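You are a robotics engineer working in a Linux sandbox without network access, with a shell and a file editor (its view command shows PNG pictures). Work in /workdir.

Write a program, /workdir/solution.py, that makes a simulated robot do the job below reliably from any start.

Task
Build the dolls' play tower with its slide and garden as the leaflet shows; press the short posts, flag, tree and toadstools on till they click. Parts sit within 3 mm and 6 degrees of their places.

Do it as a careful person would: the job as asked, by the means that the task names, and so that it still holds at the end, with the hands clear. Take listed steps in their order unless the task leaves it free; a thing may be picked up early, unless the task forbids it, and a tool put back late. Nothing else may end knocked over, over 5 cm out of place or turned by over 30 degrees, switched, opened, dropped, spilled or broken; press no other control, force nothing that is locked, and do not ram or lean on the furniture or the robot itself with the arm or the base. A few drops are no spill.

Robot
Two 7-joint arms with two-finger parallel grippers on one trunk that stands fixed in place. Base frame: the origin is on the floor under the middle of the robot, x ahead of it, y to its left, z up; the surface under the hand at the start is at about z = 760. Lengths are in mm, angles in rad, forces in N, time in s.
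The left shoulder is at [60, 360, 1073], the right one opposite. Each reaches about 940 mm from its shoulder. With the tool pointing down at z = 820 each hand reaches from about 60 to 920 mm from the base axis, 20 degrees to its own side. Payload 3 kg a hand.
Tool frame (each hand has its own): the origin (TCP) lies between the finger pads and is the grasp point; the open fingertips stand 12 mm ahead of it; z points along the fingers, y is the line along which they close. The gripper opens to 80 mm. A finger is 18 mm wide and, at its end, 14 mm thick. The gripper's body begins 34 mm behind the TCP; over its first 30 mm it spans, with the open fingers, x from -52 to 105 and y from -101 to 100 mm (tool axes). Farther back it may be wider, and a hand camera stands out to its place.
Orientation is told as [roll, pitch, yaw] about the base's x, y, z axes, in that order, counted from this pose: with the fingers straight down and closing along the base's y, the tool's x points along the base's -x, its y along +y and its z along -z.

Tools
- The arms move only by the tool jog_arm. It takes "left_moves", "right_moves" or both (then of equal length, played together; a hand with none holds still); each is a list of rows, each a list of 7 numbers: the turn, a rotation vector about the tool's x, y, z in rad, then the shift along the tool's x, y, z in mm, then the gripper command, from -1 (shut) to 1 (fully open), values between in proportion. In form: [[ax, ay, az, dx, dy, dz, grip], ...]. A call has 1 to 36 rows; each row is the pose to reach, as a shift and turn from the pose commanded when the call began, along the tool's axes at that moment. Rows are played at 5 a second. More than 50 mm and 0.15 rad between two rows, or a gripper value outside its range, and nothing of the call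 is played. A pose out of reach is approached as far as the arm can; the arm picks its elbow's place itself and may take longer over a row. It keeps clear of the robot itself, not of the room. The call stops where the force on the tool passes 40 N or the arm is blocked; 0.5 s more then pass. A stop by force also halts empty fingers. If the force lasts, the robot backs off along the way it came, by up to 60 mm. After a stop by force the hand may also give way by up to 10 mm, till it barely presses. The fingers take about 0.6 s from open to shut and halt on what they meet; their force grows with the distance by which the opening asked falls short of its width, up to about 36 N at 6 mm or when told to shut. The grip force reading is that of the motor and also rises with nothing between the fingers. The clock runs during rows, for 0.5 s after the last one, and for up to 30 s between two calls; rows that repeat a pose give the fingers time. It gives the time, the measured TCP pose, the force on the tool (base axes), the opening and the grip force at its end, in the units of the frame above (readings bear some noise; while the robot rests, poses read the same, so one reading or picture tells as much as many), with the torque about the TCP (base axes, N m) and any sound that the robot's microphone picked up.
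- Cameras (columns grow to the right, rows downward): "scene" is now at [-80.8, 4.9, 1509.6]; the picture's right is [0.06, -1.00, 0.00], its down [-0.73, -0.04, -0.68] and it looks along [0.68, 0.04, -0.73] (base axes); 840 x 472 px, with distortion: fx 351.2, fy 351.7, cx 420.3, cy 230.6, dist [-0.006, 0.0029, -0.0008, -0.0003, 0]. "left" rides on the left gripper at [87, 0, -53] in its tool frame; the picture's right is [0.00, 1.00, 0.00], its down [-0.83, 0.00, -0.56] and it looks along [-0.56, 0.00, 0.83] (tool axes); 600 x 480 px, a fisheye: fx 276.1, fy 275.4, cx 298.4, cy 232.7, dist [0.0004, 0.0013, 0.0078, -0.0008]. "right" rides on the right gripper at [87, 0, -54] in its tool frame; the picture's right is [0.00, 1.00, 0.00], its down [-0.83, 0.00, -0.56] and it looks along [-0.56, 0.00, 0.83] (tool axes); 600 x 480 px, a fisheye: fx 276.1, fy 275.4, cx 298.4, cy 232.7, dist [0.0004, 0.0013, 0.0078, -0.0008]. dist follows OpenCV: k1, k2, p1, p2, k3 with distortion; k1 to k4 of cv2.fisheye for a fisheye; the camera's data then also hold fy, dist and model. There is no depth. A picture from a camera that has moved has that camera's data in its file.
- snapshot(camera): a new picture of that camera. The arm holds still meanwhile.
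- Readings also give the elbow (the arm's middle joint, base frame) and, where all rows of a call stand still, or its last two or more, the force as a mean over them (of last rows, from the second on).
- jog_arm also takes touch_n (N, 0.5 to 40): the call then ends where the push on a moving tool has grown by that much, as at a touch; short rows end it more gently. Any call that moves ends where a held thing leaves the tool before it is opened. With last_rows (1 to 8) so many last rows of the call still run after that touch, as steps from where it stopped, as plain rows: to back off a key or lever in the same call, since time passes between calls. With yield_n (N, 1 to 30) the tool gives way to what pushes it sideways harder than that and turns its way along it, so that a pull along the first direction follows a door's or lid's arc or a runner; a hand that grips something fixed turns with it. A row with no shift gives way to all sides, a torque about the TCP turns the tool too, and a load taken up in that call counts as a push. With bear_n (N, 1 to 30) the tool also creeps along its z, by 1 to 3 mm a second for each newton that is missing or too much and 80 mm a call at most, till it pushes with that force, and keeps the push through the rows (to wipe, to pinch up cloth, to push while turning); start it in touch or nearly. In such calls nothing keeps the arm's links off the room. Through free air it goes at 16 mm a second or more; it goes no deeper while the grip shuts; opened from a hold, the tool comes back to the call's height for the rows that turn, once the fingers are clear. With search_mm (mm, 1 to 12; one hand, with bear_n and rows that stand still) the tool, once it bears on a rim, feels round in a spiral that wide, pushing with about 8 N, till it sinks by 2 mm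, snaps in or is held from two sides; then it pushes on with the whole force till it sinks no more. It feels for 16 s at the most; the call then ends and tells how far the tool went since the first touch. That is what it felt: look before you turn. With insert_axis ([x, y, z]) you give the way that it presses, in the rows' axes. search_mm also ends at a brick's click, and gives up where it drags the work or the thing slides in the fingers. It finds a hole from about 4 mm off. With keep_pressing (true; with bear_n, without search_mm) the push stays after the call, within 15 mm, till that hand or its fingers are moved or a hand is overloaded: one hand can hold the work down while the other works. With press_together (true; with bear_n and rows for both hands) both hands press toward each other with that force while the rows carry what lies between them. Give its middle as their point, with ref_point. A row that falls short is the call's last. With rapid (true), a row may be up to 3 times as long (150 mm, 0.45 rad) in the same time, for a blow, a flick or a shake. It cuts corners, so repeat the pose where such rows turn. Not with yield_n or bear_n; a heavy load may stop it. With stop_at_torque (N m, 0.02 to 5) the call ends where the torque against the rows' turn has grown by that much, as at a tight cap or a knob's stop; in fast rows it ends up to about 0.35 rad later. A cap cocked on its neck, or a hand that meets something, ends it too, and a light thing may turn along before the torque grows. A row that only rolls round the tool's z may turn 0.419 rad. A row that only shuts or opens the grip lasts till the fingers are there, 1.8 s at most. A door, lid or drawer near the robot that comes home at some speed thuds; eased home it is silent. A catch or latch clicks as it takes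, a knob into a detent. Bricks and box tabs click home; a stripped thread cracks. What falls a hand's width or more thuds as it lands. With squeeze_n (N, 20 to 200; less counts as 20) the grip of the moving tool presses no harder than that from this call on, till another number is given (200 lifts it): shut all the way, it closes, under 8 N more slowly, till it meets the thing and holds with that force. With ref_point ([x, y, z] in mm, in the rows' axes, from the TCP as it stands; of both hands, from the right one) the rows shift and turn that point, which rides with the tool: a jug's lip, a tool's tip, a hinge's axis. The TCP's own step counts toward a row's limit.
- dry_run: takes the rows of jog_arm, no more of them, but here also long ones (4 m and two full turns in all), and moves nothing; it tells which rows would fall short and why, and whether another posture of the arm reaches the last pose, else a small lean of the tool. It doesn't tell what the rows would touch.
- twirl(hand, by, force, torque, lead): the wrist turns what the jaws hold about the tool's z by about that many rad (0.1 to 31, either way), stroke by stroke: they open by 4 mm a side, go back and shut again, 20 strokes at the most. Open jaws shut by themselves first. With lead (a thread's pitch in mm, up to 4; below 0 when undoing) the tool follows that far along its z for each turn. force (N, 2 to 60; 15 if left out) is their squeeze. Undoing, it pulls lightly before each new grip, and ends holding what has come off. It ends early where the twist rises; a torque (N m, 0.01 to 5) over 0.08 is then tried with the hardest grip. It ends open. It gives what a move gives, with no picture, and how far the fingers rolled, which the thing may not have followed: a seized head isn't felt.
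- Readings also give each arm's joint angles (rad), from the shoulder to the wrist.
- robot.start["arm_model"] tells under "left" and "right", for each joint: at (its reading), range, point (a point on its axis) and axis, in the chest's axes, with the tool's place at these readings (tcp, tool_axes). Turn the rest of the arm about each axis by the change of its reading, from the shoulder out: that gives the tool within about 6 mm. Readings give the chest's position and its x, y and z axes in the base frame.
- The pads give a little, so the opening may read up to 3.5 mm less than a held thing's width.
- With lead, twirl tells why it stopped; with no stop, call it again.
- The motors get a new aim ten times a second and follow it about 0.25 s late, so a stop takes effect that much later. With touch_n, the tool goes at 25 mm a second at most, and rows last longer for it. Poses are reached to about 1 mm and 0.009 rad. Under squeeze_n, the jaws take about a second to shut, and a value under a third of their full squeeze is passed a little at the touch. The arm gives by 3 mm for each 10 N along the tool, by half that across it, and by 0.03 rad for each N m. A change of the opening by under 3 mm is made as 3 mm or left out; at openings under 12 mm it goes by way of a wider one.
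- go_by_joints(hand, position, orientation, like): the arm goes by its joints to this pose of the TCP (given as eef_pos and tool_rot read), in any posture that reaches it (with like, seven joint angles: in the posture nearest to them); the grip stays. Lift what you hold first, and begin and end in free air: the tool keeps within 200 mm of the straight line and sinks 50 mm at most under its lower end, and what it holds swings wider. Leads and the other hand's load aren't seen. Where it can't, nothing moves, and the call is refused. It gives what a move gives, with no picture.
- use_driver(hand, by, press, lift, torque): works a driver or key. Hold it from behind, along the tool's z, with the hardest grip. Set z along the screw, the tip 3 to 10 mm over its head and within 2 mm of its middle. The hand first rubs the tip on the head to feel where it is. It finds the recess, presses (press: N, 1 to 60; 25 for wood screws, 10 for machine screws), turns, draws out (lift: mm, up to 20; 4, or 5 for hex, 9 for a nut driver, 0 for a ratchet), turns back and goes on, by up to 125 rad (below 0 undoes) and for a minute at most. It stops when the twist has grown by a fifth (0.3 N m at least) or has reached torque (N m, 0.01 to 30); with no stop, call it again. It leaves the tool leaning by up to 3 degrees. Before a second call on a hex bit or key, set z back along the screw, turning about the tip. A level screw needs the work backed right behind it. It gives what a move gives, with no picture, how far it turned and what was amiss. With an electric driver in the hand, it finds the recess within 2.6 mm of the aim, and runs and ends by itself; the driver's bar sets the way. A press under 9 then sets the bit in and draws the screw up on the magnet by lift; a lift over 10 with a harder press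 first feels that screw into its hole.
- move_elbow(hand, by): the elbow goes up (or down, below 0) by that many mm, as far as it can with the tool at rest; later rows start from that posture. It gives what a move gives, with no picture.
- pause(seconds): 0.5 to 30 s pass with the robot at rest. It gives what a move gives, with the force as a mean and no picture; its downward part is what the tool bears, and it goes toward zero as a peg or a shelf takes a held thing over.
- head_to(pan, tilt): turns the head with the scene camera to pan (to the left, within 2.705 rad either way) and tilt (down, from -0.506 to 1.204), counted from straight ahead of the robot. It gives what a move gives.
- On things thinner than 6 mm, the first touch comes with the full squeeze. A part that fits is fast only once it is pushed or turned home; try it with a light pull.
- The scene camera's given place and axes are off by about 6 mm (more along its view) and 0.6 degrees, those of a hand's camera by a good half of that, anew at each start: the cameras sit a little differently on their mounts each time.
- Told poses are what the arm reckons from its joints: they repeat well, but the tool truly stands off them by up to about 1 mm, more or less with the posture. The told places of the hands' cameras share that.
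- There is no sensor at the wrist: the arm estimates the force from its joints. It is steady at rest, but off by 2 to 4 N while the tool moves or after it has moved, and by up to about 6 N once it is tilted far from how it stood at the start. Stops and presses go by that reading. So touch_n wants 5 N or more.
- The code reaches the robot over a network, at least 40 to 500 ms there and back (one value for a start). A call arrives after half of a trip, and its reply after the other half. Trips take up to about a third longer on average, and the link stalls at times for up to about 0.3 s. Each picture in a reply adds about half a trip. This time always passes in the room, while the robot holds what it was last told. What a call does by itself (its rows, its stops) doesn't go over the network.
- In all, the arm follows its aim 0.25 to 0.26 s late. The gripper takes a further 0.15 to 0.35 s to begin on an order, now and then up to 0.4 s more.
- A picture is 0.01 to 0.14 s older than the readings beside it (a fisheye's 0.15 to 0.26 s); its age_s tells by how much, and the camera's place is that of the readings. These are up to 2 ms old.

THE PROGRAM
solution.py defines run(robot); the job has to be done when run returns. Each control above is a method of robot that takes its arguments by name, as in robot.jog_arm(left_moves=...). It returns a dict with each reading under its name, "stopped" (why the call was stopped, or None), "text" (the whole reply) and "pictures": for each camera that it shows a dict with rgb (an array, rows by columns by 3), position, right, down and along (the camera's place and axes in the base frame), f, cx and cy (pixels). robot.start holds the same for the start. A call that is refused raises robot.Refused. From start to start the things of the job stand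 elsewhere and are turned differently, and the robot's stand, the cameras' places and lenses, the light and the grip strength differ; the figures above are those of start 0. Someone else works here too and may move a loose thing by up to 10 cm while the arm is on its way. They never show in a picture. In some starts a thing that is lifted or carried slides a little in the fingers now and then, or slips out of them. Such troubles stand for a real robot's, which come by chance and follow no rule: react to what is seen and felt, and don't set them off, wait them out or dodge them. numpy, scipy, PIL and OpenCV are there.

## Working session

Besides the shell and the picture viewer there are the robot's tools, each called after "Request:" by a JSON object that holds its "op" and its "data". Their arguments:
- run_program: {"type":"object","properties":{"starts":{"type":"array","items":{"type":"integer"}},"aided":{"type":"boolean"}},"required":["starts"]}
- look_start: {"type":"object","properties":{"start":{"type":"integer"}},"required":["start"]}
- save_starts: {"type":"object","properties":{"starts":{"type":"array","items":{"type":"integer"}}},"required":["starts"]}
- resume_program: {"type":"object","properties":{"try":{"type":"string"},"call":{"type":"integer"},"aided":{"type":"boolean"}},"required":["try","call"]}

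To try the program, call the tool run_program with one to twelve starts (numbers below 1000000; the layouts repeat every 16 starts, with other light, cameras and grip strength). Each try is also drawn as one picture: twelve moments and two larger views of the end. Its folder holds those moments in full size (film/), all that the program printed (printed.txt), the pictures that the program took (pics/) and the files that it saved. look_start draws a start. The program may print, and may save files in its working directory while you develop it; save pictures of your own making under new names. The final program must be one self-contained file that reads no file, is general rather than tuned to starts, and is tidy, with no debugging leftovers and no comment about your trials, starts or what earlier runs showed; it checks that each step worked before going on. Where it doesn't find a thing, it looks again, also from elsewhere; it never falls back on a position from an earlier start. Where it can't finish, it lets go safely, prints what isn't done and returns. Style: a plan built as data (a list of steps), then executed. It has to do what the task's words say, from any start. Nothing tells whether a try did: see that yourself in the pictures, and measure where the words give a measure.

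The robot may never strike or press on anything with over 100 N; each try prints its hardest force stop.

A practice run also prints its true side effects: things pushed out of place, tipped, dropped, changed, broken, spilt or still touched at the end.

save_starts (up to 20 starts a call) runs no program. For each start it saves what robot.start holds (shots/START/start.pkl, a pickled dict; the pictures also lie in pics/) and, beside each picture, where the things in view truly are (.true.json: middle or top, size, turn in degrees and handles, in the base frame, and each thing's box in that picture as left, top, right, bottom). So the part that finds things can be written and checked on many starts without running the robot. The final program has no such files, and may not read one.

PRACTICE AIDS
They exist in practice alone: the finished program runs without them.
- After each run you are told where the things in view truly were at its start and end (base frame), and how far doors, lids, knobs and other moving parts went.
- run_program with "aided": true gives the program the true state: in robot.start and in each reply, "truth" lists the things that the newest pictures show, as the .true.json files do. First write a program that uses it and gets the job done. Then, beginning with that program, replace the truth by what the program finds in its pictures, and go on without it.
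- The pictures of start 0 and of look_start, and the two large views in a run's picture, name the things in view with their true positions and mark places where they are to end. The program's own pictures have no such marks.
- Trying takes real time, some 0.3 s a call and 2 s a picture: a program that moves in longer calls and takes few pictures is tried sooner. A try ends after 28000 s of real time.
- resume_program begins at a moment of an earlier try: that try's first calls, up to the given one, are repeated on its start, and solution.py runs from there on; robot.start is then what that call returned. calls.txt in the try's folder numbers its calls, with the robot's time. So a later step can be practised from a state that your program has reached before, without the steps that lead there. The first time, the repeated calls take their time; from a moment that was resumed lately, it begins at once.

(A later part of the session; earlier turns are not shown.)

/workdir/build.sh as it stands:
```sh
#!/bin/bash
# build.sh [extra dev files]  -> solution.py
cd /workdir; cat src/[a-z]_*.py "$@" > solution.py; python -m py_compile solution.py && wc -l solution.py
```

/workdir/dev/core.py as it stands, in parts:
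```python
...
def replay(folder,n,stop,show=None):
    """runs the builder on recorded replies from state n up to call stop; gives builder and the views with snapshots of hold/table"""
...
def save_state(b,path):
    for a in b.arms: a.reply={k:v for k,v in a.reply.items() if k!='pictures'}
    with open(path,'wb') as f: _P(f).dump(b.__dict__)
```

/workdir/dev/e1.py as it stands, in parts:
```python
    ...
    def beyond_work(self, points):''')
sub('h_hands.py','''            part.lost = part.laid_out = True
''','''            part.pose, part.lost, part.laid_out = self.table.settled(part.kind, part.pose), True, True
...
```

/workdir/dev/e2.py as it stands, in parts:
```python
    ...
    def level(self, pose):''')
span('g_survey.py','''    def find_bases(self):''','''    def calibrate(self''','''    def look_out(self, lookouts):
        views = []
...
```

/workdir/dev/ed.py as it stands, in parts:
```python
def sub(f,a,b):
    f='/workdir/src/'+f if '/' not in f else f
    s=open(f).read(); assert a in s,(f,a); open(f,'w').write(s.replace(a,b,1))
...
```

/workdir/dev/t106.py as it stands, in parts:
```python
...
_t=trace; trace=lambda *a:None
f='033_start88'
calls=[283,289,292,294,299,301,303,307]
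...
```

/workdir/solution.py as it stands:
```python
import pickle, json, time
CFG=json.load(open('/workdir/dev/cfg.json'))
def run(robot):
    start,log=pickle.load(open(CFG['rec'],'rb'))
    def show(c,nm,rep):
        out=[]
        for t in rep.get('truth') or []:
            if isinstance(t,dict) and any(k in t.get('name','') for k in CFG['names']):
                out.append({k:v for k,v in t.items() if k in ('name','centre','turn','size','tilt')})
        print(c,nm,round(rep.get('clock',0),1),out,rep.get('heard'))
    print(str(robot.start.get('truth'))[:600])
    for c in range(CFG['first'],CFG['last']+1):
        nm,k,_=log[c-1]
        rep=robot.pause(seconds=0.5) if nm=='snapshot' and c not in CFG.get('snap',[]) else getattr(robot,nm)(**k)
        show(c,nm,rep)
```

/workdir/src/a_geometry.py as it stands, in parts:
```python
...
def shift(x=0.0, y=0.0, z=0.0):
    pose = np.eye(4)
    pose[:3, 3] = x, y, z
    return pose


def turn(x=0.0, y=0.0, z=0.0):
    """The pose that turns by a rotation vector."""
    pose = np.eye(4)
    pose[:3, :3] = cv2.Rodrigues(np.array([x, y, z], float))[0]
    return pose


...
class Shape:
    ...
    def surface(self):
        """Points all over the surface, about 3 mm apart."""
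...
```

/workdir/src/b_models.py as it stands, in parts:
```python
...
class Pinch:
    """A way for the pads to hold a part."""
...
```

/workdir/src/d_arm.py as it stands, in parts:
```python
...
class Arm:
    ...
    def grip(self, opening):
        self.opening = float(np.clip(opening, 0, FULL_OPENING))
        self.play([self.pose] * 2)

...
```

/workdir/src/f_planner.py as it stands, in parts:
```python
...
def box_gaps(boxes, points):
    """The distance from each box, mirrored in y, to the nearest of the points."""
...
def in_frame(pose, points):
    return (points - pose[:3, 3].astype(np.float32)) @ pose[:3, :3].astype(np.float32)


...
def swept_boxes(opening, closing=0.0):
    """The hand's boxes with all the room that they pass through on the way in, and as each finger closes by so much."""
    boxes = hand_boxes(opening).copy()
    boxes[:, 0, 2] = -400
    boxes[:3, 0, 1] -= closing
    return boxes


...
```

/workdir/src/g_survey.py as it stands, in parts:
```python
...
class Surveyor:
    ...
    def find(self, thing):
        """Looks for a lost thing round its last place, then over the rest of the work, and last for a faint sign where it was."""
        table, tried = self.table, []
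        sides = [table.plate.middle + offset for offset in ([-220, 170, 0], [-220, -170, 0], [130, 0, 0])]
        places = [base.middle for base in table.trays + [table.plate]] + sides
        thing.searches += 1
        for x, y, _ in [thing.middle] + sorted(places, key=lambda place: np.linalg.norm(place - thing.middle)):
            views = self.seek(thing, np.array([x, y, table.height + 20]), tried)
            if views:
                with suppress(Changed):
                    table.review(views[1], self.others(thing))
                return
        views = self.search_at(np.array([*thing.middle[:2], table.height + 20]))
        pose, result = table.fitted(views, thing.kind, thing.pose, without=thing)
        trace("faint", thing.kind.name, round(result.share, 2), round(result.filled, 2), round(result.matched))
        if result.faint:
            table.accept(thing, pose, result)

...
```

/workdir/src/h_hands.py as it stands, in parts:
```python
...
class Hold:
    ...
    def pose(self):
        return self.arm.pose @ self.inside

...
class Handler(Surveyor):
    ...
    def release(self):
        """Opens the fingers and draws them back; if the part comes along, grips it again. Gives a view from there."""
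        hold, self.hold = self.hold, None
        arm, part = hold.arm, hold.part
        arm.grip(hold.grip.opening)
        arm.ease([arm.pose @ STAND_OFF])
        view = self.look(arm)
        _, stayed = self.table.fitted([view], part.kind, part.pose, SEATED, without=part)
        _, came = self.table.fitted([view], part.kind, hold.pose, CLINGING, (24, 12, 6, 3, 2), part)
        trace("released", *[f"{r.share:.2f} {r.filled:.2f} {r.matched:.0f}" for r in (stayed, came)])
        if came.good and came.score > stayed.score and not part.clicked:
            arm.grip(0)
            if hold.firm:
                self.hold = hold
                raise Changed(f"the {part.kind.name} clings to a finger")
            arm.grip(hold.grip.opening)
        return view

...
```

```bash
cd /workdir; cat src/f_planner.py; cat src/b_models.py
```

```text
# ---------------------------------------------------------------------------
# Choosing grips and ways
# ---------------------------------------------------------------------------

# The least gap that each of the hand's boxes keeps from other things.
BOX_GAPS = np.array([1.5, 2, 2, 3, 4, 4, 5, 5, 6, 8], np.float32)
# By how much those gaps may be cut where there is no other way.
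SQUEEZE = 1.3
FOREARM_RADIUS = 70.0
GREATEST_LEAN = 74 * DEG
TILTS = [0] + [sign * tilt for tilt in [*range(8, 57, 8), *range(60, 73, 4), 80, 90, *range(100, 175, 8)] for sign in (1, -1)] + [180]
# How far back along its fingers the hand stops to look before it takes a part and after it has let go.
STAND_OFF = shift(z=-45)
# How far a part rises plumb once it is free of what held it.
LIFT = 14.0
# By how much a part may lean more or less than planned when it is let go.
TOPPLE_MARGIN = 7 * DEG


def box_gaps(boxes, points):
    """The distance from each box, mirrored in y, to the nearest of the points."""
    points = points[(points[:, 2] < 45) & (np.abs(points[:, :2]) < 145).all(1)]
    x, y, z = points[:, 0], np.abs(points[:, 1]), points[:, 2]
    squares = sum(np.maximum(np.maximum(boxes[:, 0, k, None] - along, along - boxes[:, 1, k, None]), 0) ** 2
                  for k, along in enumerate((x, y, z)))
    return np.sqrt(squares.min(1, initial=900))


def in_frame(pose, points):
    return (points - pose[:3, 3].astype(np.float32)) @ pose[:3, :3].astype(np.float32)


def taper(points):
    """By how much more than 2 mm the points between the pads are wider with either edge of the pads than without it."""
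    return max(np.ptp(points[:, 1]) - min(np.ptp(points[side * points[:, 0] < 5, 1]) for side in (1, -1)) - 2, 0)


@cache
def swept_boxes(opening, closing=0.0):
    """The hand's boxes with all the room that they pass through on the way in, and as each finger closes by so much."""
    boxes = hand_boxes(opening).copy()
    boxes[:, 0, 2] = -400
    boxes[:3, 0, 1] -= closing
    return boxes


@cache
def hand_corners(opening):
    corners = np.array([box(*corners.T) for corners in hand_boxes(opening)])
    return np.concatenate([corners, corners * [1, -1, 1]], axis=1)


@dataclass(eq=False)
class Grip:
    pinch: Pinch
    frame: np.ndarray         # at the pinch, with y from pad to pad, in the part's frame
    tool: np.ndarray          # in the part's frame
    opening: float
    cost: float


@cache
def grips(kind):
    """The ways in which the hand fits round a kind of part, simplest first."""
    found = []
    for pinch in kind.pinches:
        for yaw in pinch.yaws:
            for tilt in [tilt for tilt in TILTS if pinch.tilts[0] <= abs(tilt) <= pinch.tilts[1]]:
                for rank, back in enumerate(pinch.backs):
                    frame = shift(*pinch.point) @ turn(z=yaw * DEG)
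                    tool = frame @ turn(y=tilt * DEG) @ FINGERS_DOWN @ shift(-pinch.corner * np.sign(tilt), 0, -back)
                    cost = pinch.cost + 0.6 * rank + min((tilt / 25) ** 2, 2 + abs(tilt) / 20)
                    grip = Grip(pinch, frame, tool, max(pinch.width + 11, 15.0), cost)
                    points = in_frame(tool, kind.solid.surface.astype(np.float32))
                    if (box_gaps(swept_boxes(grip.opening), points).min() > 1
                            and box_gaps(hand_boxes(pinch.width + 1)[1:], points).min() > 0.5):
                        found.append(grip)
    return sorted(found, key=lambda grip: grip.cost)


def presses(kind):
    """The ways in which the fingertips can stand just over a kind of part to press on it."""
    height, opening = kind.head
    pinch = Pinch((0, 0, height), opening)
    frames = [shift(z=height + 5) @ turn(z=yaw) for yaw in (0, math.pi)]
    return [Grip(pinch, frame, frame @ turn(y=tilt * DEG) @ FINGERS_DOWN @ shift(z=-12), opening, (tilt / 8) ** 2)
            for frame in frames for tilt in TILTS[:7]]


@dataclass
class Reach:
    """One hand's way to hold a part where it lies, or where it is to lie."""
    arm: Arm
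    grip: Grip
    part: np.ndarray
    tool: np.ndarray
    cost: float


@dataclass
class Move:
    """A part's way from where it lies to its seat, or to where it is set aside."""
    part: Thing
    take: Reach
    put: Reach
    cost: float
    travel: float             # how deep the part goes into what takes it
    step: Step = None


class Planner:
    """Judges poses and ways of the hands among the things on the table, leaving out those that are handled."""

    def __init__(self, table, *handled, ahead=()):
        self.table = table
        self.points = table.obstacles(handled, ahead)
        self.crops, self.known = {}, {}

    def near(self, pose):
        """The obstacles and the clutter that a hand at about this pose could touch."""
        cell = tuple((pose[:3, 3] / 20).round())
        if cell not in self.crops:
            middle = np.array(cell) * 20
            self.crops[cell] = [points[(np.linalg.norm(points[:, :2] - middle[:2], axis=1) < 300) & (points[:, 2] > middle[2] - 90)]
                                for points in (self.points, self.table.clutter)]
        return self.crops[cell]

    def room(self, arm, pose, opening, swept=False):
        """By how much the hand and forearm stay clear of the kit and the surface, and of the clutter."""
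        boxes = swept_boxes(opening, 4.0) if swept else hand_boxes(opening)
        corners = apply(pose, hand_corners(opening))
        above = (corners[..., 2] - self.table.floor(corners)).min(1) - BOX_GAPS
        if above.min() < -SQUEEZE:
            return float(above.min()), 0.0
        forearm = arm.forearm(pose).astype(np.float32)
        rooms = []
        for points in self.near(pose):
            high = points[points[:, 2] > forearm[:, 2].min() - FOREARM_RADIUS - 25]
            to_forearm = np.linalg.norm(high[:, None] - forearm, axis=2).min(initial=forearm[:, 2].min() - self.table.height - 30)
            rooms.append(min((box_gaps(boxes, in_frame(pose, points)) - BOX_GAPS).min(), to_forearm - FOREARM_RADIUS))
        return float(min(rooms[0], above[2:].min(), above[:2].min() if above[:2].min() < 0 else math.inf)), float(rooms[1])

    def overhang(self, pose, opening):
        """How far the hand stands out low over the part of the table where other things are."""
        corners = apply(pose, hand_corners(opening)).reshape(-1, 3)
        lowness = np.clip((self.table.height + 270 - corners[:, 2]) / 120, 0, 1)
        return float(max((self.table.beyond_work(corners) * lowness).max(), 0))

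    def strain(self, arm, pose, opening, lift, bound):
        """How awkward a pose is from which the hand rises straight by lift; infinite if that is over bound."""
        raised = shift(z=lift) @ pose
        if not all(map(arm.reaches, (pose, raised, pose @ STAND_OFF))):
            return math.inf
        spin = arm.spin(pose)
        cost = ((max(abs(arm.stretch(raised) - 490) - 160, 0) / 40) ** 2 + 0.05 * abs(spin)
                + 3 * max(1 - min(spin - SPIN_RANGE[0], SPIN_RANGE[1] - spin) / 0.4, 0) ** 2
                + (max(self.overhang(pose, opening) - 20, 0) / 45) ** 2 + (max(-pose[2, 0] - 0.55, 0) / 0.07) ** 2
                + (max(ARM_GAP + 70 - arm.gap_to_other(pose), 0) / 35) ** 2
                + sum(3.0 for bad in arm.failures if distance(pose, bad) < 15 and angle_between(pose, bad) < 0.2))
        for at in (pose, raised):
            if cost >= bound:
                return math.inf
            room, to_clutter = self.room(arm, at, opening, swept=True)
            if room < -SQUEEZE:
                return math.inf
            cost += 0.5 * (max(7 - room, 0) / 4) ** 2 + 12 * max(-room, 0) + (max(12 - to_clutter, 0) / 4) ** 2
        return cost if cost < bound else math.inf

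    def reach(self, arm, grip, kind, pose, lift, bound=math.inf, taking=False):
        """The least awkward way to hold a part at a pose with this grip, or None."""
        key = arm, grip, pose.tobytes(), lift
        best, tried = self.known.get(key, (None, 0.0))
        if not best and tried < bound:
            tried, cant = bound, grip.pinch.cant * DEG * taking
            if not kind.folds and lean(pose) > 0.1:
                pose = pose @ turn(z=math.atan2(pose[2, 1], pose[2, 0]))
            for askew in (0, cant, -cant) if cant else (0,):
                for alike in [alike for alike in kind.turns if (pose @ alike @ grip.tool)[2, 2] < -math.cos(GREATEST_LEAN)]:
                    tool, extra = pose @ alike @ grip.tool @ turn(x=askew), 3.0 * (askew != 0)
                    cost = extra + self.strain(arm, tool, grip.opening, lift, (best.cost if best else bound) - extra)
                    if cost < math.inf:
                        best = Reach(arm, grip, pose @ alike, tool, cost)
            self.known[key] = best, tried
        return best if best and best.cost < bound else None

    def transfer(self, arms, part, target, travel, bound):
        """The best move under a bound of cost that brings a part to a pose in one grip, or None."""
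        best, lift = None, self.table.depth(part) + LIFT
        for grip in grips(part.kind):
            for arm in arms:
                take = self.reach(arm, grip, part.kind, part.pose, lift, bound - grip.cost, taking=True)
                put = take and self.reach(arm, grip, part.kind, target, travel + LIFT, bound - grip.cost - take.cost)
                if put:
                    best = Move(part, take, put, grip.cost + take.cost + put.cost, travel)
                    bound = best.cost
        return best

    def lay_outs(self, arms, part):
        """Yields moves that lay a part on the bare table, first those after which it rests most nearly upright."""
        kind, options = part.kind, {}
        for grip in grips(kind):
            for arm in arms:
                take = self.reach(arm, grip, kind, part.pose, self.table.depth(part) + LIFT, taking=True)
                for tilt in np.arange(-32, 66, 4) * DEG if take else []:
                    attitude = turn(y=-tilt) @ FINGERS_DOWN @ inverse(grip.tool)
                    options.setdefault(tuple(attitude[2, :3].round(2)), []).append((take, attitude))
        ranked = []
        for alike in options.values():
            leans = [lean(kind.toppled(turn(y=off) @ alike[0][1])) for off in (-TOPPLE_MARGIN, TOPPLE_MARGIN)]
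            fall = abs(lean(alike[0][1]) - max(leans))
            ranked += [(take.cost + take.grip.cost + 12 * max(leans) + 6 * fall, take, attitude) for take, attitude in alike]
        for merit, take, attitude in sorted(ranked, key=lambda option: option[0]):
            arm, grip, moves = take.arm, take.grip, []
            for cost, spot in self.table.free_spots(part)[:4]:
                for yaw in np.arange(8) * math.pi / 4:
                    pose = shift(*spot) @ turn(z=yaw) @ kind.grounded(attitude)
                    strain = self.strain(arm, pose @ grip.tool, grip.opening, LIFT, 12)
                    if strain < math.inf:
                        moves.append(Move(part, take, Reach(arm, grip, pose, pose @ grip.tool, strain), merit + cost + strain, 0.0))
            yield from sorted(moves, key=lambda move: move.cost)[:4]

    def grab(self, arms, part):
        """A way to get any portion of a part between the pads, so that it is drawn into line as they shut, or None."""
        points = apply(part.pose, part.kind.solid.surface).astype(np.float32)
        low, high, centre = points.min(0), points.max(0), points.mean(0)
        step, options = max(part.kind.solid.radius / 5, 7), []
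        levels = {max(low[2] + 2, high[2] - depth) for depth in (36, 20, 8)}
        for yaw, tilt, level in product(np.arange(0, 360, 15) * DEG, np.array([-26, 0, 18, 32, 44]) * DEG, levels):
            attitude = turn(z=yaw) @ turn(y=-tilt) @ FINGERS_DOWN
            height = level - apply(attitude, hand_corners(0)[0])[:, 2].min()
            for x, y in product(*(np.arange(low[k] - 28, high[k] + 29, step) for k in (0, 1))):
                tool = shift(x, y, height) @ attitude
                local = in_frame(tool, points)
                across = local[(np.abs(local[:, 0]) < 9) & (np.abs(local[:, 2] - 2.5) < 9.5)]
                for opening in (30.0, 55.0, FULL_OPENING):
                    between = across[np.abs(across[:, 1]) < opening / 2]
                    if (len(between) > 15 and (np.ptp(between[:, :2], axis=0) > (10, 3)).all()
                            and box_gaps(swept_boxes(opening), local).min() > 2.5):
                        middle = between.mean(0)
                        cost = (np.ptp(between[:, 1]) / 8 + abs(middle[0]) / 2 + abs(middle[1]) / 6 + max(middle[2] - 4, 0) / 2
                                + np.linalg.norm(apply(tool, middle) - centre) / 15 + 3 * taper(between))
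                        options.append((cost, tool, opening))
                        break
        best, bound = None, 40.0
        for (cost, tool, opening), arm in product(sorted(options, key=lambda option: option[0]), arms):
            strain = self.strain(arm, tool, opening, LIFT, bound - cost) if cost < bound else math.inf
            if strain < math.inf and all(self.room(arm, tool, shut)[0] > 0 for shut in range(0, int(opening), 20)):
                held = inverse(part.pose) @ tool
                best, bound = Reach(arm, Grip(None, held, held, opening, cost), part.pose, tool, strain), cost + strain
        return best

    @cached_property
    def tree(self):
        return cKDTree(np.vstack([self.points, self.table.clutter]))

    def least_room(self, arm, poses, opening, load):
        """The least room along the poses for the hand and for its load, given as points in the tool's frame."""
        least = math.inf
        for pose in poses:
            least = min(least, *self.room(arm, pose, opening))
            if load is not None:
                points = apply(pose, load)
                least = min(least, self.tree.query(points, distance_upper_bound=30)[0].min() - 2,
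                            (points[:, 2] - self.table.floor(points)).min())
        return least

    def way_up(self, arm, pose, height, opening, load=None):
        """Waypoints from a pose up to a height, plumb or back along the fingers."""
        rise = max(height - pose[2, 3], 0)
        ways = []
        for direction in (UP, -pose[:3, 2])[::1 if load is not None else -1]:
            poses = [shift(*direction * part / direction[2]) @ pose for part in np.linspace(0, rise, int(rise / 12) + 2)]
            way = [within for within in poses if arm.reaches(within)][-1:] + [arm.drawn_in(poses[-1])] * (not arm.reaches(poses[-1]))
            room = self.least_room(arm, arm.through([pose] + way, 12)[1:], opening, load) - 50 * (not arm.reaches(way[-1]))
            ways.append((room, way))
            if room > 3:
                break
        return max(ways, key=lambda pair: pair[0])[1]

    def way_out(self, arm, pose, rise, opening, load=None):
        """Waypoints from a pose up by rise or more, to where there is room all round."""
        for height in pose[2, 3] + rise + np.arange(0, 76, 15):
            way = self.way_up(arm, pose, height, opening, load)
            if self.least_room(arm, way[-1:], opening, load) > 10:
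                break
        return way

    def route(self, arm, goal, opening, load=None):
        """Waypoints up from where the hand is, across and down to the goal."""
        lowest = max(arm.pose[2, 3], goal[2, 3])
        for height in np.arange(lowest, max(lowest + 1, self.table.height + 480), 20):
            up, down = (self.way_up(arm, end, height, opening, load) for end in (arm.pose, goal))
            corners = [up[-1], arm.drawn_in(up[-1]), arm.drawn_in(down[-1]), down[-1]]
            across = arm.through(corners, 25)
            overhangs = [self.overhang(pose, opening) for pose in across]
            if (max(overhangs) < max(overhangs[0], overhangs[-1], 25) + 10 and all(map(arm.reaches, across[1:]))
                    and all(self.least_room(arm, [pose], opening, load) > 16 for pose in across)):
                return up + corners[1:3] + down[::-1] + [goal]
        raise Trouble("there is no free way for the hand")


# ---------------------------------------------------------------------------
# The kit (z = 0 at each part's foot)
# ---------------------------------------------------------------------------

@dataclass
class Pinch:
    """A way for the pads to hold a part."""
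    point: tuple              # the middle between the pads
    width: float
    yaws: tuple = (0,)        # degrees about the part's z; at 0 the fingers close along its y
    backs: tuple = (2,)       # how far the TCP may stand back from the point, best first
    cost: float = 0.0
    cant: float = 0.0         # by how many degrees a thin wall swings into line with pads that meet it askew
    tilts: tuple = (0, 180)   # the least and the most degrees by which the hand may lean from the part's z
    corner: float = 0.0       # how far the point lies toward the pads' lower corner, with the part on its side


@dataclass(eq=False)
class Kind:
    """A sort of thing: its shape, its colour and how it can be held."""
    name: str
    colour: str
    pieces: list              # what shows in that colour
    folds: int                # how many turns about z leave it alike; 0 if it is round
    pinches: list = field(default_factory=list)
    body: list = None         # the pieces of the solid, where they differ from those that show
    marks: list = field(default_factory=list)     # (pieces, colour) of patches on it
    screen: Shape = None      # a piece of another colour that may hide some of it
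    holder: Shape = None      # what keeps it upright on its tray
    raised: float = 0.0       # how far above the tray's floor that is
    two_faced: bool = False   # whether it looks the same upside down
    pale: bool = False        # whether it is about as white as the table
    head: tuple = None        # the height at which the fingertips can press it home, and their opening

    def __post_init__(self):
        spacing = 3 if np.ptp(np.vstack(self.pieces)) > 150 else 1.5
        self.looks = [(Shape(pieces, spacing), colour) for pieces, colour in [(self.pieces, self.colour)] + self.marks]
        self.solid = Shape(self.body or self.pieces, 3)
        count = self.folds or 24
        self.turns = [turn(z=2 * math.pi * k / count) for k in range(count)]
        foot = self.solid.corners[self.solid.corners[:, 2] < 0.5]
        self.feet = self.solid.corners - self.solid.surface.mean(0)
        self.stands = np.ptp(foot[:, :2], axis=0).min() > 12

    @cached_property
    def attitudes(self):
        """All the ways in which it can be turned, some 18 degrees apart."""
        rolls = np.arange(0, 2 * math.pi / self.folds, math.pi / 10) if self.folds else [0]
        return [turn(z=toward) @ turn(y=tilt) @ turn(z=roll) for tilt in np.linspace(0, math.pi, 11)
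                for toward in np.linspace(0, 2 * math.pi, max(round(20 * math.sin(tilt)), 1), endpoint=False) for roll in rolls]

    def grounded(self, pose):
        """The pose, turned as it is, with the middle over the origin and the lowest point at z = 0."""
        x, y, _ = apply(pose, self.solid.middle)
        return shift(-x, -y, -apply(pose, self.solid.corners)[:, 2].min()) @ pose

    def toppled(self, pose):
        """The pose in which it comes to rest when it is let go on a level floor, turned as given."""
        down = start = -pose[2, :3]
        for step in np.geomspace(0.06, 0.003, 400):
            foot = self.feet[np.argmax(self.feet @ down)]
            down = unit(down - step * unit(foot - (foot @ down) * down))
        return self.grounded(pose @ turning(down, start))


TOWER = shift(-38, 22)
CORNERS = [(-40, -40), (-40, 40), (40, -40), (40, 40)]
POST_SOCKETS = [(TOWER[0, 3] + x, TOWER[1, 3] + y) for x, y in CORNERS]
TREE_SOCKET = (92, -52)
TOADSTOOL_PINS = [(-84, -60), (-24, -60)]
STONES = [(14, -66), (33, -54), (52, -42)]
TRAY_FLOOR, PLATE_TOP, HOLDER_DEPTH = 4.0, 8.0, 11.0
FALLEN = (40, 140)            # the tilts of the pinches that are meant for a part on its side

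TRAY_COUNT = 2
TRAY = Kind("tray", "sand", [box((-182, 182), (-90, 90), (0, 13))], 2)
TRAY_RIM = Shape([box((-182, 182), (side * 86, side * 90), (12, 13)) for side in (-1, 1)]
                 + [box((side * 178, side * 182), (-90, 90), (12, 13)) for side in (-1, 1)], 3)

SOCKET, PIN = Shape([rod(10.2, -1, 11)], 3), Shape([rod(4, 0, 10)], 3)

LAWN = np.vstack([slab(rounded(130, 85, 14), (0, 7)), slab(rounded(129, 84, 13), (8,))])
PLATE = Kind(
    "plate", "lawn", [LAWN], 1,
    body=([LAWN] + [rod(9.5, 8, 20, *at) for at in POST_SOCKETS + [TREE_SOCKET]] + [rod(3.8, 8, 17.5, *at) for at in TOADSTOOL_PINS]
          + [apply(TOWER, wall) for wall in fourfold([box((23, 25.5), (-25.5, 25.5), (8, 13))])]),
    marks=[([apply(shift(*at) @ turn(z=0.5), rod(1, 8.07, 8.1) * [8, 6, 1]) for at in STONES], "sand")])
PLATE_HOLES = Shape([rod(5.3, 19.2, 19.23, *at) for at in POST_SOCKETS + [TREE_SOCKET]])

SANDPIT = Kind(
    "sandpit", "blue", [box((-22, 22), (-22, 22), (0, 18))], 4,
    [Pinch((x, 0, 13), 44, backs=(7, 9, 10.5), cost=abs(x) / 8) for x in (0, -8, 8)]
    + [Pinch((0, 0, 5), 44, backs=(7, 10.5), cost=1, tilts=(110, 180))])

SHORT_POST = Kind(
    "short post", "purple",
    [turned([(3.7, 0), (4.9, 1.3), (4.9, 11.3)]), rod(8.4, 11.3, 38.3), rod(8.1, 38.3, 56.4), turned([(5, 56.4), (5, 77.7), (3.2, 79.5)])],
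    0, [Pinch((0, 0, 50), 15.6, backs=(4, 8, 10.5)), Pinch((0, 0, 67), 10, backs=(8, 10.5), cost=1, tilts=FALLEN),
        Pinch((0, 0, 25), 16.4, backs=(8, 10.5), cost=2, tilts=FALLEN)], holder=SOCKET, raised=1, head=(79.5, 0))

TALL_POST = Kind(
    "tall post", "magenta", [rod(8.4, 0, 17), rod(7.8, 17, 81.5), turned([(5, 81.5), (5, 87.4), (3.4, 89.1)])],
    0, [Pinch((0, 0, 62), 15, backs=(3, 10.5)), Pinch((0, 0, 70), 15, backs=(3,), cost=0.3)]
    + [Pinch((0, 0, z), 15.5, backs=(8, 10.5), cost=1, tilts=FALLEN) for z in (72, 45, 25)], holder=PIN)

DECK = Kind(
    "deck", "yellow",
    fourfold([slab([(max(x, 46.5), y) for x, y in rounded(52, 52, 6) if x > 0], (0, 8.5)), box((16, 39.5), (-35, 35), (0, 8.5)),
              box((39.5, 46.5), (15.5, 34.2), (0, 8.5)), box((39.5, 46.5), (-34.2, -15.5), (0, 8.5))]),
    4, [Pinch((0, 34, 4), 36, yaws=(0, 180), backs=(7, 9.5)), Pinch((29.9, 29.9, 4), 57.4, yaws=(-45, 135), backs=(7, 9.5), cost=9)],
    holder=Shape(fourfold([box((-30, 30), (23, 29), (-8, 0))]), 3), raised=8, two_faced=True)

RAILING = Kind(
    "railing", "bright",
    [box((-13.5, 13.5), (-3, 3), (0, 8)), box((-28, 28), (-3, 3), (8, 15)), box((-28, 28), (-3, 3), (29.5, 35))]
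    + [panel([(x - 4.5, 15), (x + 4.5, 15), (x + 4.5, 38.5), (x + 2.2, 42.5), (x - 2.2, 42.5), (x - 4.5, 38.5)], (-3, 3))
       for x in (-23.5, -7.9, 7.9, 23.5)],
    2, [Pinch((x, 0, 33), 6, backs=(3, 8, 11), cost=abs(x) / 2, cant=8) for x in (0, -21, 21)]
    + [Pinch((0, 0, 30), 56, yaws=(90,), backs=(4, 10.5), cost=8),
       Pinch((0, 0, 31), 56, yaws=(90,), backs=(12.3,), cost=8, tilts=(45, 75), corner=6.5)],
    holder=Shape([box((-19, 19), (-7, 7), (-1, 8))], 3), raised=1, pale=True)
# Strips up one face at either end, and how it stands with the corner of its tab caught on the slot's rim at that end.
RAILING_ENDS = np.array([box(side * np.arange(19, 26, 2), (3,), np.arange(5, 17.1, 0.5)) for side in (-1, 1)])
RAILING_PERCHES = [shift(-25 * side, 0, 8) @ turn(y=-0.19 * side) @ shift(28 * side, 0, -8) for side in (-1, 1)]

ROOF = Kind(
    "roof", "teal",
    [np.vstack([box((-56.3, 56.3), (-56.3, 56.3), (9, 12.5)), box((-10.5, 10.5), (-10.5, 10.5), (38,))]), rod(10.7, 38, 50.5),
     turned([(3.8, 50.5), (3.8, 58.5), (2.9, 59.5)])] + [rod(10.2, 0, 9, *at) for at in CORNERS],
    4, [Pinch((0, 0, 45), 20, yaws=range(0, 90, 15), backs=(7.5, 10))])

TRUNK = Kind(
    "trunk", "brown",
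    [turned([(3.7, 0), (5, 1.3), (5, 11.2)]), turned([(9.5, 11.2), (7.5, 17.5)]), turned([(7.5, 17.5), (7, 51)]),
     turned([(7, 51), (7.6, 57)]), turned([(3.9, 57), (3.9, 64.7), (3, 65.7)])],
    0, [Pinch((0, 0, 42), 15, backs=(3, 10.5))] + [Pinch((0, 0, z), 14.5, backs=(8, 10.5), cost=1, tilts=FALLEN) for z in (48, 28)],
    holder=SOCKET, raised=1, head=(65.7, 0))

CROWN = Kind(
    "crown", "leaf", [turned([(12, 10), (20, 13.8), (22.6, 17), (23.1, 30.8), (19.5, 36.9), (10.2, 46.4)]), rod(8.4, 0, 10)],
    0, [Pinch((0, 0, 24), 45.5, backs=(3, 7, 9))], head=(46.2, 0))

CAP, STEM = turned([(15, 14.3), (15, 21), (11, 25), (7.1, 27.9)]), rod(9, 0, 14.3)
TOADSTOOL = Kind(
    "toadstool", "red", [CAP], 0, [Pinch((0, 0, 18), 29.5, backs=(3, 7, 9))],
    body=[CAP, STEM], screen=Shape([STEM], 3), head=(27.9, 0))

FLAG = Kind(
    "flag", "red", [turned([(7.6, 0), (7.6, 13.7), (2, 16)]), rod(1.8, 16, 40.2), panel([(0, 26), (22, 32.5), (0, 39.5)], (-0.7, 0.7))],
    1, [Pinch((0, 0, 9), 15.4, yaws=(0, 180), backs=(6, 8, 10.5))]
    + [Pinch((0, 0, 9), 15.4, yaws=(by, -by, 180 + by, 180 - by), backs=(6, 8), cost=by / 40) for by in (15, 30)]
    + [Pinch((0, 0, 7), 15.2, yaws=(*range(45, 136, 15), *range(225, 316, 15)), backs=(9, 11.5), cost=1, tilts=FALLEN)],
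    holder=PIN, head=(16, 7))

LADDER = Kind(
    "ladder", "teal",
    both_sides([(-23.6, 0), (11, 0), (11, 78.5), (1, 78.5), (-23.6, 8)], 21.3, 24)
    + [box((x, x + 11), (-22, 22), (z - 1.25, z + 1.25)) for x, z in ((-18.6, 16.4), (-12.7, 32.9), (-7, 49.4))]
    + [box((8.5, 27.3), (-24, 24), (65.8, 68.2)), box((20.4, 25), (-14, 14), (58.5, 65.8))],
    1, [Pinch((-2, 0, 58), 48, yaws=(0, 180), backs=(3, 8)), Pinch((-5, 0, 48), 48, yaws=(0, 180), backs=(3, 8), cost=0.5)]
    + [Pinch((-1, y, 42), 24, yaws=(90, 270), backs=(2, 6), cost=3, tilts=FALLEN) for y in (-22.6, 22.6)])
LADDER_TAB = 22.7

SLIDE_WALL = [(-46.6, 78.7), (-35, 74.5), (-24, 66.7), (-8, 51.7), (0, 43.9), (10, 34.8), (20, 27.3), (30, 21.5), (45, 16.5), (63, 13.5)]
SLIDE_BED = [(-46.6, 65.3), (-35, 61.1), (-24, 53.7), (-8, 39.1), (0, 31), (10, 21.7), (20, 13.7), (30, 8), (45, 2.5), (63, 0)]
SLIDE = Kind(
    "slide", "pink",
    [piece for part in strip(SLIDE_WALL, SLIDE_BED) for piece in both_sides(part, 22.5, 25)]
    + [panel(part, (-22.5, 22.5)) for part in strip([(x, z + 2.8) for x, z in SLIDE_BED], SLIDE_BED)]
    + both_sides([(-46.6, 0), (-24, 0), (-33, 34), (-46.6, 34)], 22.5, 25)
    + both_sides([(-46.6, 34), (-33, 34), (-30, 58), (-46.6, 66)], 22.5, 25)
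    + [box((-63.8, -46.6), (-25, 25), (65.6, 68)), box((-61.8, -57), (-14, 14), (58, 65.6))],
    1, [Pinch((-28, 0, 63), 50, yaws=(0, 180), backs=(2, 6))]
    + [Pinch((-34, y, 69), 2.5, yaws=(0, 180), backs=(9, 11), cost=3, cant=13) for y in (-23.75, 23.75)]
    + [Pinch((-39, y, 30), 15, yaws=(90, 270), backs=(4, 7), cost=3, tilts=FALLEN) for y in (-23.75, 23.75)])
SLIDE_TAB = -59.4

KIT = [(ROOF, 1), (DECK, 1), (SLIDE, 1), (LADDER, 1), (CROWN, 1), (SANDPIT, 1), (SHORT_POST, 4), (TALL_POST, 4),
       (TOADSTOOL, 2), (TRUNK, 1), (FLAG, 1), (RAILING, 2)]


# ---------------------------------------------------------------------------
# The plan: the leaflet's steps in their order
# ---------------------------------------------------------------------------

@dataclass(eq=False)
class Step:
    """One part goes to its seat, straight down."""
    name: str
    kind: Kind
    seat: np.ndarray          # in the plate's frame
    travel: float             # from where it first overlaps what takes it down to the seat
    host: Kind = None         # the parts that take it, if not the plate
    clicks: bool = False
    sways: bool = False       # whether it rests on posts that have play
    inspected: bool = False   # whether all that is built is looked over after it

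    @cached_property
    def shape(self):
        """The seated part in the plate's frame."""
        return Shape([apply(self.seat, piece) for piece in self.kind.pieces])


SLOT = 43.0
PLAN = [
    Step("sandpit", SANDPIT, TOWER @ shift(z=8), 5),
    *[Step(f"short post {k + 1}", SHORT_POST, shift(*at, 8.6), 11.5, clicks=True) for k, at in enumerate(POST_SOCKETS)],
    Step("deck", DECK, TOWER @ shift(z=65.2), 22.9, SHORT_POST),
    Step("ladder", LADDER, TOWER @ shift(-SLOT - LADDER_TAB, 0, 8.2), 7.5, DECK),
    Step("slide", SLIDE, TOWER @ shift(SLOT - SLIDE_TAB, 0, 8.2), 8, DECK),
    Step("railing 1", RAILING, TOWER @ shift(0, -SLOT, 66), 8, DECK),
    Step("railing 2", RAILING, TOWER @ shift(0, SLOT, 66), 8, DECK, inspected=True),
    *[Step(f"tall post {k + 1}", TALL_POST, shift(*at, 73.6), 14.3, SHORT_POST) for k, at in enumerate(POST_SOCKETS)],
    Step("roof", ROOF, TOWER @ shift(z=154.6), 8, TALL_POST, sways=True),
    Step("trunk", TRUNK, shift(*TREE_SOCKET, 8.7), 11.5, clicks=True),
    Step("flag", FLAG, TOWER @ shift(z=205.5), 8.5, ROOF, clicks=True, sways=True),
    *[Step(f"toadstool {k + 1}", TOADSTOOL, shift(*at, 8), 9.5, clicks=True) for k, at in enumerate(TOADSTOOL_PINS)],
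    Step("crown", CROWN, shift(*TREE_SOCKET, 65.7), 9, TRUNK, clicks=True, inspected=True),
]
```

```bash
cd /workdir; grep -h "released" runs/0[23]*/trace.txt | awk '{d=$7-$4; if (d>0.05 || $3<0.3) print $0, d}' | sort -k9 -n | tail -70; grep -h "released" runs/0[23]*/trace.txt | wc -l; grep -n "def level_grid" -A8 src/*.py; grep -n "good\|sure\|faint\|score" src/c_vision.py
```

```text
[667] released 0.19 0.40 28 0.00 0.00 0 -0.4
[1040] released 0.12 0.47 40 0.01 0.13 5 -0.34
[535] released 0.29 0.39 48 0.02 0.05 4 -0.34
[938] released 0.09 0.46 30 0.01 0.12 3 -0.34
[574] released 0.08 0.32 10 0.00 0.00 0 -0.32
[964] released 0.06 0.45 19 0.02 0.13 8 -0.32
[1189] released 0.11 0.48 36 0.02 0.17 9 -0.31
[1214] released 0.09 0.45 27 0.01 0.16 6 -0.29
[1239] released 0.13 0.46 44 0.01 0.17 4 -0.29
[1091] released 0.11 0.47 37 0.04 0.19 14 -0.28
[909] released 0.06 0.44 20 0.02 0.16 9 -0.28
[1116] released 0.08 0.45 26 0.04 0.18 15 -0.27
[884] released 0.06 0.41 20 0.18 0.27 71 -0.14
[989] released 0.09 0.48 29 0.31 0.34 158 -0.14
[1142] released 0.12 0.45 38 0.35 0.37 190 -0.08
[222] released 0.02 0.07 8 0.02 0.05 6 -0.02
[860] released 0.02 0.44 7 0.19 0.43 95 -0.01
[1014] released 0.09 0.44 31 0.38 0.44 188 0
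[1065] released 0.09 0.44 27 0.39 0.44 192 0
[307] released 0.00 0.47 0 0.09 0.93 33 0.46
[1164] released 0.06 0.47 13 0.61 0.97 208 0.5
[515] released 0.10 0.48 16 0.86 0.98 241 0.5
[692] released 0.00 0.00 0 0.26 1.00 46 1
894
src/c_vision.py:254:def level_grid(step):
src/c_vision.py-255-    """Points at z = 0 all over the part of the table that the arms may reach."""
src/c_vision.py-256-    return np.stack(np.meshgrid(np.arange(250, 1050, step), np.arange(-700, 700, step), 0.0, indexing="ij"), -1)[:, :, 0]
src/c_vision.py-257-
src/c_vision.py-258-
src/c_vision.py-259-def flat_guesses(views, kind, floor):
src/c_vision.py-260-    """Lists (score, pose) where a large flat rectangle of the kind's colour may lie."""
src/c_vision.py-261-    step, half = 5.0, kind.looks[0][0].high
src/c_vision.py-262-    cells = level_grid(step) + UP * (floor + half[2])
207:    def faint(self):
211:    def good(self):
215:    def sure(self):
219:    def score(self):
260:    """Lists (score, pose) where a large flat rectangle of the kind's colour may lie."""
272:    scores = []
276:        scores.append(cv2.filter2D(votes / voters, -1, within / within.sum() - band / band.sum(), borderType=cv2.BORDER_CONSTANT))
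277:    best, best_yaw = np.max(scores, axis=0), yaws[np.argmax(scores, axis=0)]
297:def outline_scores(views, kind, pose, offsets, width):
319:    """Lists (score, pose) where the kind may lie in a resting pose; floor and allowed are functions of points."""
334:            scores = outline_scores(views, kind, pose, offsets, step)
335:            found.append((float(scores.max()), shift(*offsets[scores.argmax()]) @ pose))
340:    """Lists (score, pose) for the kind in every attitude, with its middle near a spot."""
347:        scores = outline_scores(views, kind, pose, offsets, step)
348:        found.append((float(scores.max()), shift(*offsets[scores.argmax()]) @ pose))
```

```bash
cd /workdir/dev; cat > t107.py <<'E'
from core import *
_t=trace; trace=lambda *a:None
b,seen=replay('033_start88',269,290)
print([ (p.kind.name,p.lost,p.pose[:3,3]) for p in b.table.parts if p.kind is SLIDE], b.hold)
os.makedirs('st',exist_ok=True)
b.aim=None
save_state(b,'st/state_290.pkl')
for z,x in ((30,-39),(26,-38.5),(22,-38)):
  for tilt in (40,48,56,64,72,80,90):
    row=[]
    for back in (4,7,10):
        frame=shift(x,-23.75,z)@turn(z=90*DEG)
        best=0
        for s in (1,-1):
            tool=frame@turn(y=s*tilt*DEG)@FINGERS_DOWN@shift(0,0,-back)
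            if tool[1,2]>0:
                pts=in_frame(tool,SLIDE.solid.surface.astype(np.float32))
                loc=pts[pts[:,1]*np.sign(tool[0,1])>13]
                loc2=pts[pts[:,1]*np.sign(tool[0,1])<-13]
                row.append((round(float(box_gaps(swept_boxes(26.),pts).min()),1),round(float(box_gaps(swept_boxes(26.),loc).min()),1),round(float(box_gaps(swept_boxes(26.),loc2).min()),1)))
    print(z,tilt,row)
E
python t107.py
```

```text
== slide slide left 0 0 (-28, 0, 63) 0.1
elbow left 29 [ 364.  264. 1146.] [ 364.  264. 1146.] 1.2 [ 0.19  1.12  0.48  0.83 -0.53  1.33 -0.97] [ 0.19  1.12  0.48  0.83 -0.53  1.33 -0.97]
part [-0.05 -0.63  0.11  0.   -0.   -0.01] 0.79 1.0 486
slide: stopped in row 4 (left hand): the held thing left the tool; the commanded pose is now the measured one
TROUBLE stopped in row 4 (left hand): the held thing left the tool; the commanded pose is now the measured one
locate slide [ 416. -116.  792.] | 984 [414. -81. 786.] 90 0.77 1.00 | 980 [414. -80. 786.] 90 0.77 1.00 | 966 [414. -81. 786.] 90 0.77 1.00
== slide None right 34 56 (-39, -23.75, 30) 8.9
[('slide', False, array([414.04, -80.52, 785.92]))] None
30 40 [(0.7, 0.7, 8.2), (0.7, 0.7, 10.9), (0.7, 0.7, 10.9)]
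30 48 [(1.2, 1.2, 12.8), (1.2, 1.2, 14.6), (1.2, 1.2, 14.6)]
30 56 [(1.8, 1.8, 17.8), (1.8, 1.8, 17.8), (1.8, 1.8, 18.3)]
30 64 [(2.4, 2.4, 20.4), (2.4, 2.4, 20.4), (2.4, 2.4, 20.4)]
30 72 [(2.8, 2.8, 20.6), (2.8, 2.8, 20.6), (2.8, 2.8, 20.6)]
30 80 [(3.0, 3.0, 20.3), (3.0, 3.0, 20.3), (3.0, 3.0, 20.5)]
30 90 [(2.9, 2.9, 19.1), (2.9, 2.9, 19.6), (3.0, 3.0, 20.5)]
26 40 [(0.7, 0.7, 6.4), (2.2, 2.2, 9.0), (2.2, 2.2, 11.7)]
26 48 [(2.6, 2.7, 12.3), (3.5, 3.6, 14.6), (3.6, 3.6, 17.2)]
26 56 [(2.3, 4.3, 18.0), (3.2, 4.3, 20.5), (4.3, 4.3, 21.2)]
26 64 [(2.6, 4.8, 23.5), (2.7, 4.8, 24.0), (4.2, 4.8, 24.0)]
26 72 [(2.7, 5.2, 24.4), (2.7, 5.2, 24.4), (3.6, 5.2, 24.4)]
26 80 [(2.8, 5.4, 24.2), (2.8, 5.4, 24.2), (3.0, 5.4, 24.3)]
26 90 [(3.0, 5.4, 23.1), (3.0, 5.4, 23.5), (3.0, 5.4, 24.3)]
22 40 [(1.3, 1.3, 6.3), (2.6, 2.6, 8.3), (4.2, 4.2, 10.3)]
22 48 [(1.9, 3.0, 12.4), (3.1, 5.0, 14.5), (4.1, 5.4, 16.7)]
22 56 [(1.7, 4.9, 18.4), (2.7, 6.4, 20.6), (4.0, 6.4, 22.9)]
22 64 [(2.1, 6.8, 24.3), (2.4, 7.2, 26.6), (3.7, 7.2, 27.6)]
22 72 [(2.4, 7.7, 28.3), (2.4, 7.7, 28.3), (3.1, 7.7, 28.3)]
22 80 [(2.4, 7.9, 28.1), (2.4, 7.9, 28.1), (2.5, 7.9, 28.2)]
22 90 [(2.4, 7.9, 27.1), (2.4, 7.9, 27.4), (2.4, 7.9, 28.1)]
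```

```bash
cd /workdir/dev; cat > e102.py <<'E'
from ed import *
sub('b_models.py','Pinch((-39, y, 30), 15, yaws','Pinch((-38.3, y, 26), 16.5, yaws')
sub('h_hands.py','''        if came.good and came.score > stayed.score and not part.clicked:
            arm.grip(0)
            if hold.firm:
                self.hold = hold
''','''        if (came.good and came.score > stayed.score or came.filled > stayed.filled + 0.3) and not part.clicked:
            arm.grip(0)
            if hold.firm:
                self.hold = hold
                hold.setbacks += 1
''')
sub('g_survey.py','''        places = [base.middle for base in table.trays + [table.plate]] + sides
''','''        places = [base.middle for base in table.trays + [table.plate]] + sides
        places.sort(key=lambda place: np.linalg.norm(place - thing.middle))
        ways_to_rest = [(PARKED_HAND[0] + 40, arm.side * (PARKED_HAND[1] - 70), 0) for arm in self.arms]
''')
sub('g_survey.py','''[thing.middle] + sorted(places, key=lambda place: np.linalg.norm(place - thing.middle)):''','''[thing.middle] + places + ways_to_rest:''')
sub('g_survey.py','''"""Looks for a lost thing round its last place, then over the rest of the work, and last for a faint sign where it was."""''','''"""Looks for a lost thing round its last place, then wherever the hands go, and last for a faint sign where it was."""''')
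E
cat ed.py; python e102.py; cd ..; echo '{"state":"/workdir/dev/st/state_290.pkl","until":"railing 1"}' > dev/cfg.json; ./build.sh dev/rec.py; sed -n 285,293p runs/033_start88/calls.txt
```

```text
def sub(f,a,b):
    f='/workdir/src/'+f if '/' not in f else f
    s=open(f).read(); assert a in s,(f,a); open(f,'w').write(s.replace(a,b,1))
def span(f,a,b,new):
    f='/workdir/src/'+f
    s=open(f).read(); i=s.index(a); j=s.index(b,i) if b else len(s); open(f,'w').write(s[:i]+new+s[j:])
2660 solution.py
285 641.5 s jog_arm
286 641.7 s snapshot
287 645.6 s jog_arm
288 645.8 s snapshot
289 649.8 s jog_arm
290 649.9 s snapshot
291 672.7 s jog_arm
292 672.8 s snapshot
293 678.3 s jog_arm
```

Request:
{"op": "resume_program", "data": {"try": "033_start88", "call": 290}}

```text
start 88: the program ran to its end; ended at 832 s after 81 calls; force stops 0; side effects: none; picture: runs/035_start88/film.png
truly, at the start (base frame, mm): tower lawn plate middle [697.0, 87.0, 770.0], turned 177.0 degrees; toy sandpit middle [767.0, -191.0, 773.0], turned -94.0 degrees; tall post middle [598.0, 397.0, 808.0], turned -90.0 degrees; tall post middle [598.0, 353.0, 808.0], turned -90.0 degrees; tall post middle [598.0, 309.0, 808.0], turned -90.0 degrees; tall post middle [598.0, 265.0, 808.0], turned -90.0 degrees; tower deck middle [686.0, 361.0, 776.0], turned -90.0 degrees; slide chute middle [859.0, -153.0, 804.0], turned -94.0 degrees; toy ladder middle [773.0, -101.0, 804.0], turned 86.0 degrees; toy railing middle [686.0, 267.0, 787.0], turned 0.0 degrees; toy railing middle [824.0, 268.0, 787.0], turned 0.0 degrees; tower roof middle [824.0, 360.0, 794.0], turned -90.0 degrees; short post middle [553.0, 397.0, 804.0], turned -90.0 degrees; short post middle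 [553.0, 353.0, 804.0], turned -90.0 degrees; short post middle [553.0, 309.0, 804.0], turned -90.0 degrees; short post middle [553.0, 265.0, 804.0], turned -90.0 degrees
truly, at the end (base frame, mm): tower lawn plate middle [696.0, 87.0, 770.0], turned 177.0 degrees; toy sandpit middle [733.0, 63.0, 777.0], turned -3.0 degrees; tall post middle [598.0, 397.0, 808.0], turned -90.0 degrees; tall post middle [598.0, 353.0, 808.0], turned -90.0 degrees; tall post middle [598.0, 309.0, 808.0], turned -90.0 degrees; tall post middle [598.0, 265.0, 808.0], turned -90.0 degrees; tower deck middle [732.0, 62.0, 829.0], turned 87.0 degrees; slide chute middle [631.0, 69.0, 808.0], turned 177.0 degrees; toy ladder middle [795.0, 58.0, 808.0], turned -4.0 degrees; toy railing middle [686.0, 268.0, 787.0], turned 0.0 degrees; toy railing middle [824.0, 268.0, 787.0], turned 0.0 degrees; tower roof middle [824.0, 360.0, 794.0], turned -90.0 degrees; short post middle [695.0, 105.0, 809.0], turned -108.0 degrees; short post middle [691.0, 25.0, 809.0], turned -111.0 degrees; short post middle [771.0, 20.0, 809.0], turned -123.0 degrees; short post middle [775.0, 100.0, 809.0], turned -138.0 degrees
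slide: the slide clings to a finger
slide: the hand has no room with the part as it sits in the fingers
calls 81 real s 274 cpu s 10
```

```bash
cd /workdir; cut -c1-220 runs/035_start88/trace.txt
```

```text
[290] state slide
[290] == slide None right 34 56 (-38.3, -23.75, 26) 9.0
[294] unsure slide 0.41 0.66 358 7
[294] part [1.42 0.1  0.22 0.   0.   0.01] 0.53 0.65 332
[299] hold [-0.3  0.9 -0.4] [-0.4 -0.1  0.3] 0.43 0.49 162 [-0.5 -1.5 -6.1] [-0.9 -0.1  0.1] 0.77 0.98 325 SLID
[299] off [-3.39  0.27 41.26] 0.5
[301] hold [ 0.2 -0.1  0.1] [-0.5  0.1  0.1] 0.79 0.95 324 
[301] off [-0.94  0.67 13.45] 1.0
[303] hold [ 0.2 -0.1  0.1] [-0.6  0.1  0.1] 0.82 0.95 338 
[303] off [-0.17 -0.68  3.81] 0.5
[304] sunk [ 1.91 -1.97  0.51] [0.9 0.4 2.3]
[307] released 0.01 0.46 2 0.10 0.83 32
[308] TROUBLE the slide clings to a finger
[310] => None 10.1
[312] hold [ 0.1 -0.1  0.2] [ 0.   0.  -0.9] 0.13 0.33 49 [7.  0.1 1.1] [ -4.4 -19.6  10.6] 0.82 0.98 277 SLID
[312] off [ -7.39 -10.36  39.74] 22.5
[312] TROUBLE the hand has no room with the part as it sits in the fingers
[314] => None None
[319] released 0.07 0.39 19 0.08 0.35 25
[328] still there slide
[328] == slide None right 34 56 (-38.3, -23.75, 26) 8.8
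[331] elbow left 47 [ 103.  126. 1297.] [ -12.  248. 1371.] 0.4 [-1.5  -0.98  0.82  2.54  0.66  1.42 -0.6 ] [-0.81 -0.66  0.31  2.58  0.2   1.19 -0.18]
[335] part [ 1.71  0.56  0.42  0.   -0.    0.  ] 0.68 0.85 422
[340] hold [-0.3 -1.3  0.7] [-1.  -0.  -0.3] 0.81 0.91 329 
[340] off [-0.57  3.94 47.81] 1.2
[342] hold [-0.2 -1.2  0.9] [-1.1 -0.2 -0.1] 0.87 0.93 357 
[342] off [-0.67 -0.22 14.06] 0.3
[344] hold [-0.1 -1.1  0.9] [-1.2 -0.2 -0.1] 0.88 0.94 369 
[344] off [1.01 0.04 4.35] 0.5
[345] sunk [ 1.13 -1.73  1.64] [1.  1.2 1.3]
[348] released 0.78 0.99 276 0.17 0.50 49
[348] == slide slide right 0 0 (-28, 0, 63) 0.1
[352] part [ 0.54 -0.5   0.44  0.   -0.    0.02] 0.93 0.97 564
[357] hold [-1.9  0.   0.6] [ 0.1 -0.4  0.1] 0.97 1.00 362 
[357] plate [-0.04 -0.   -0.12] [-0.01 -0.03  0.01] 0.79 552
[357] host [-0.19  0.08  0.08] [-0.    0.01 -0.09] 0.83 42
[357] off [ 0.06  0.23 87.82] 0.5
[359] hold [-1.6 -0.   0.6] [ 0.1 -0.2  0.3] 0.92 0.99 342 
[359] plate [ 0.   -0.1   0.63] [ 0.   -0.    0.02] 0.72 1330
[359] host [0.06 0.23 0.03] [-0.01  0.   -0.14] 0.24 55
[359] off [ 0.31 -0.55 21.43] 0.4
[361] hold [-1.6 -0.   0.6] [ 0.  -0.2  0.3] 0.96 0.99 359 
[361] plate [0.02 0.04 0.93] [-0.02  0.01  0.01] 0.88 1499
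[361] host [-0.01  0.09  0.02] [-0.    0.01 -0.1 ] 0.33 16
[361] off [ 0.02 -0.42 11.65] 0.4
[364] lined [-0.09 -0.17 11.83] 0.2
[365] sunk [0.52 0.14 0.03] [2.  2.4 0.1]
[369] released 0.98 0.99 341 0.64 0.94 224
[371] plate [-1.08 -0.8   1.1 ] [-0.   -0.02  0.08] 0.78 1516
[371] placed slide [-0.04 -0.04  1.02] [-0.26  0.91 -0.41] 0.84 0.88 578 plate [695.52  87.72 760.  ]
```

```bash
cd /workdir; echo '{}' > dev/cfg.json; ./build.sh dev/rec.py; mkdir -p old/src_036 && cp src/*.py old/src_036/
```

```text
2660 solution.py
```

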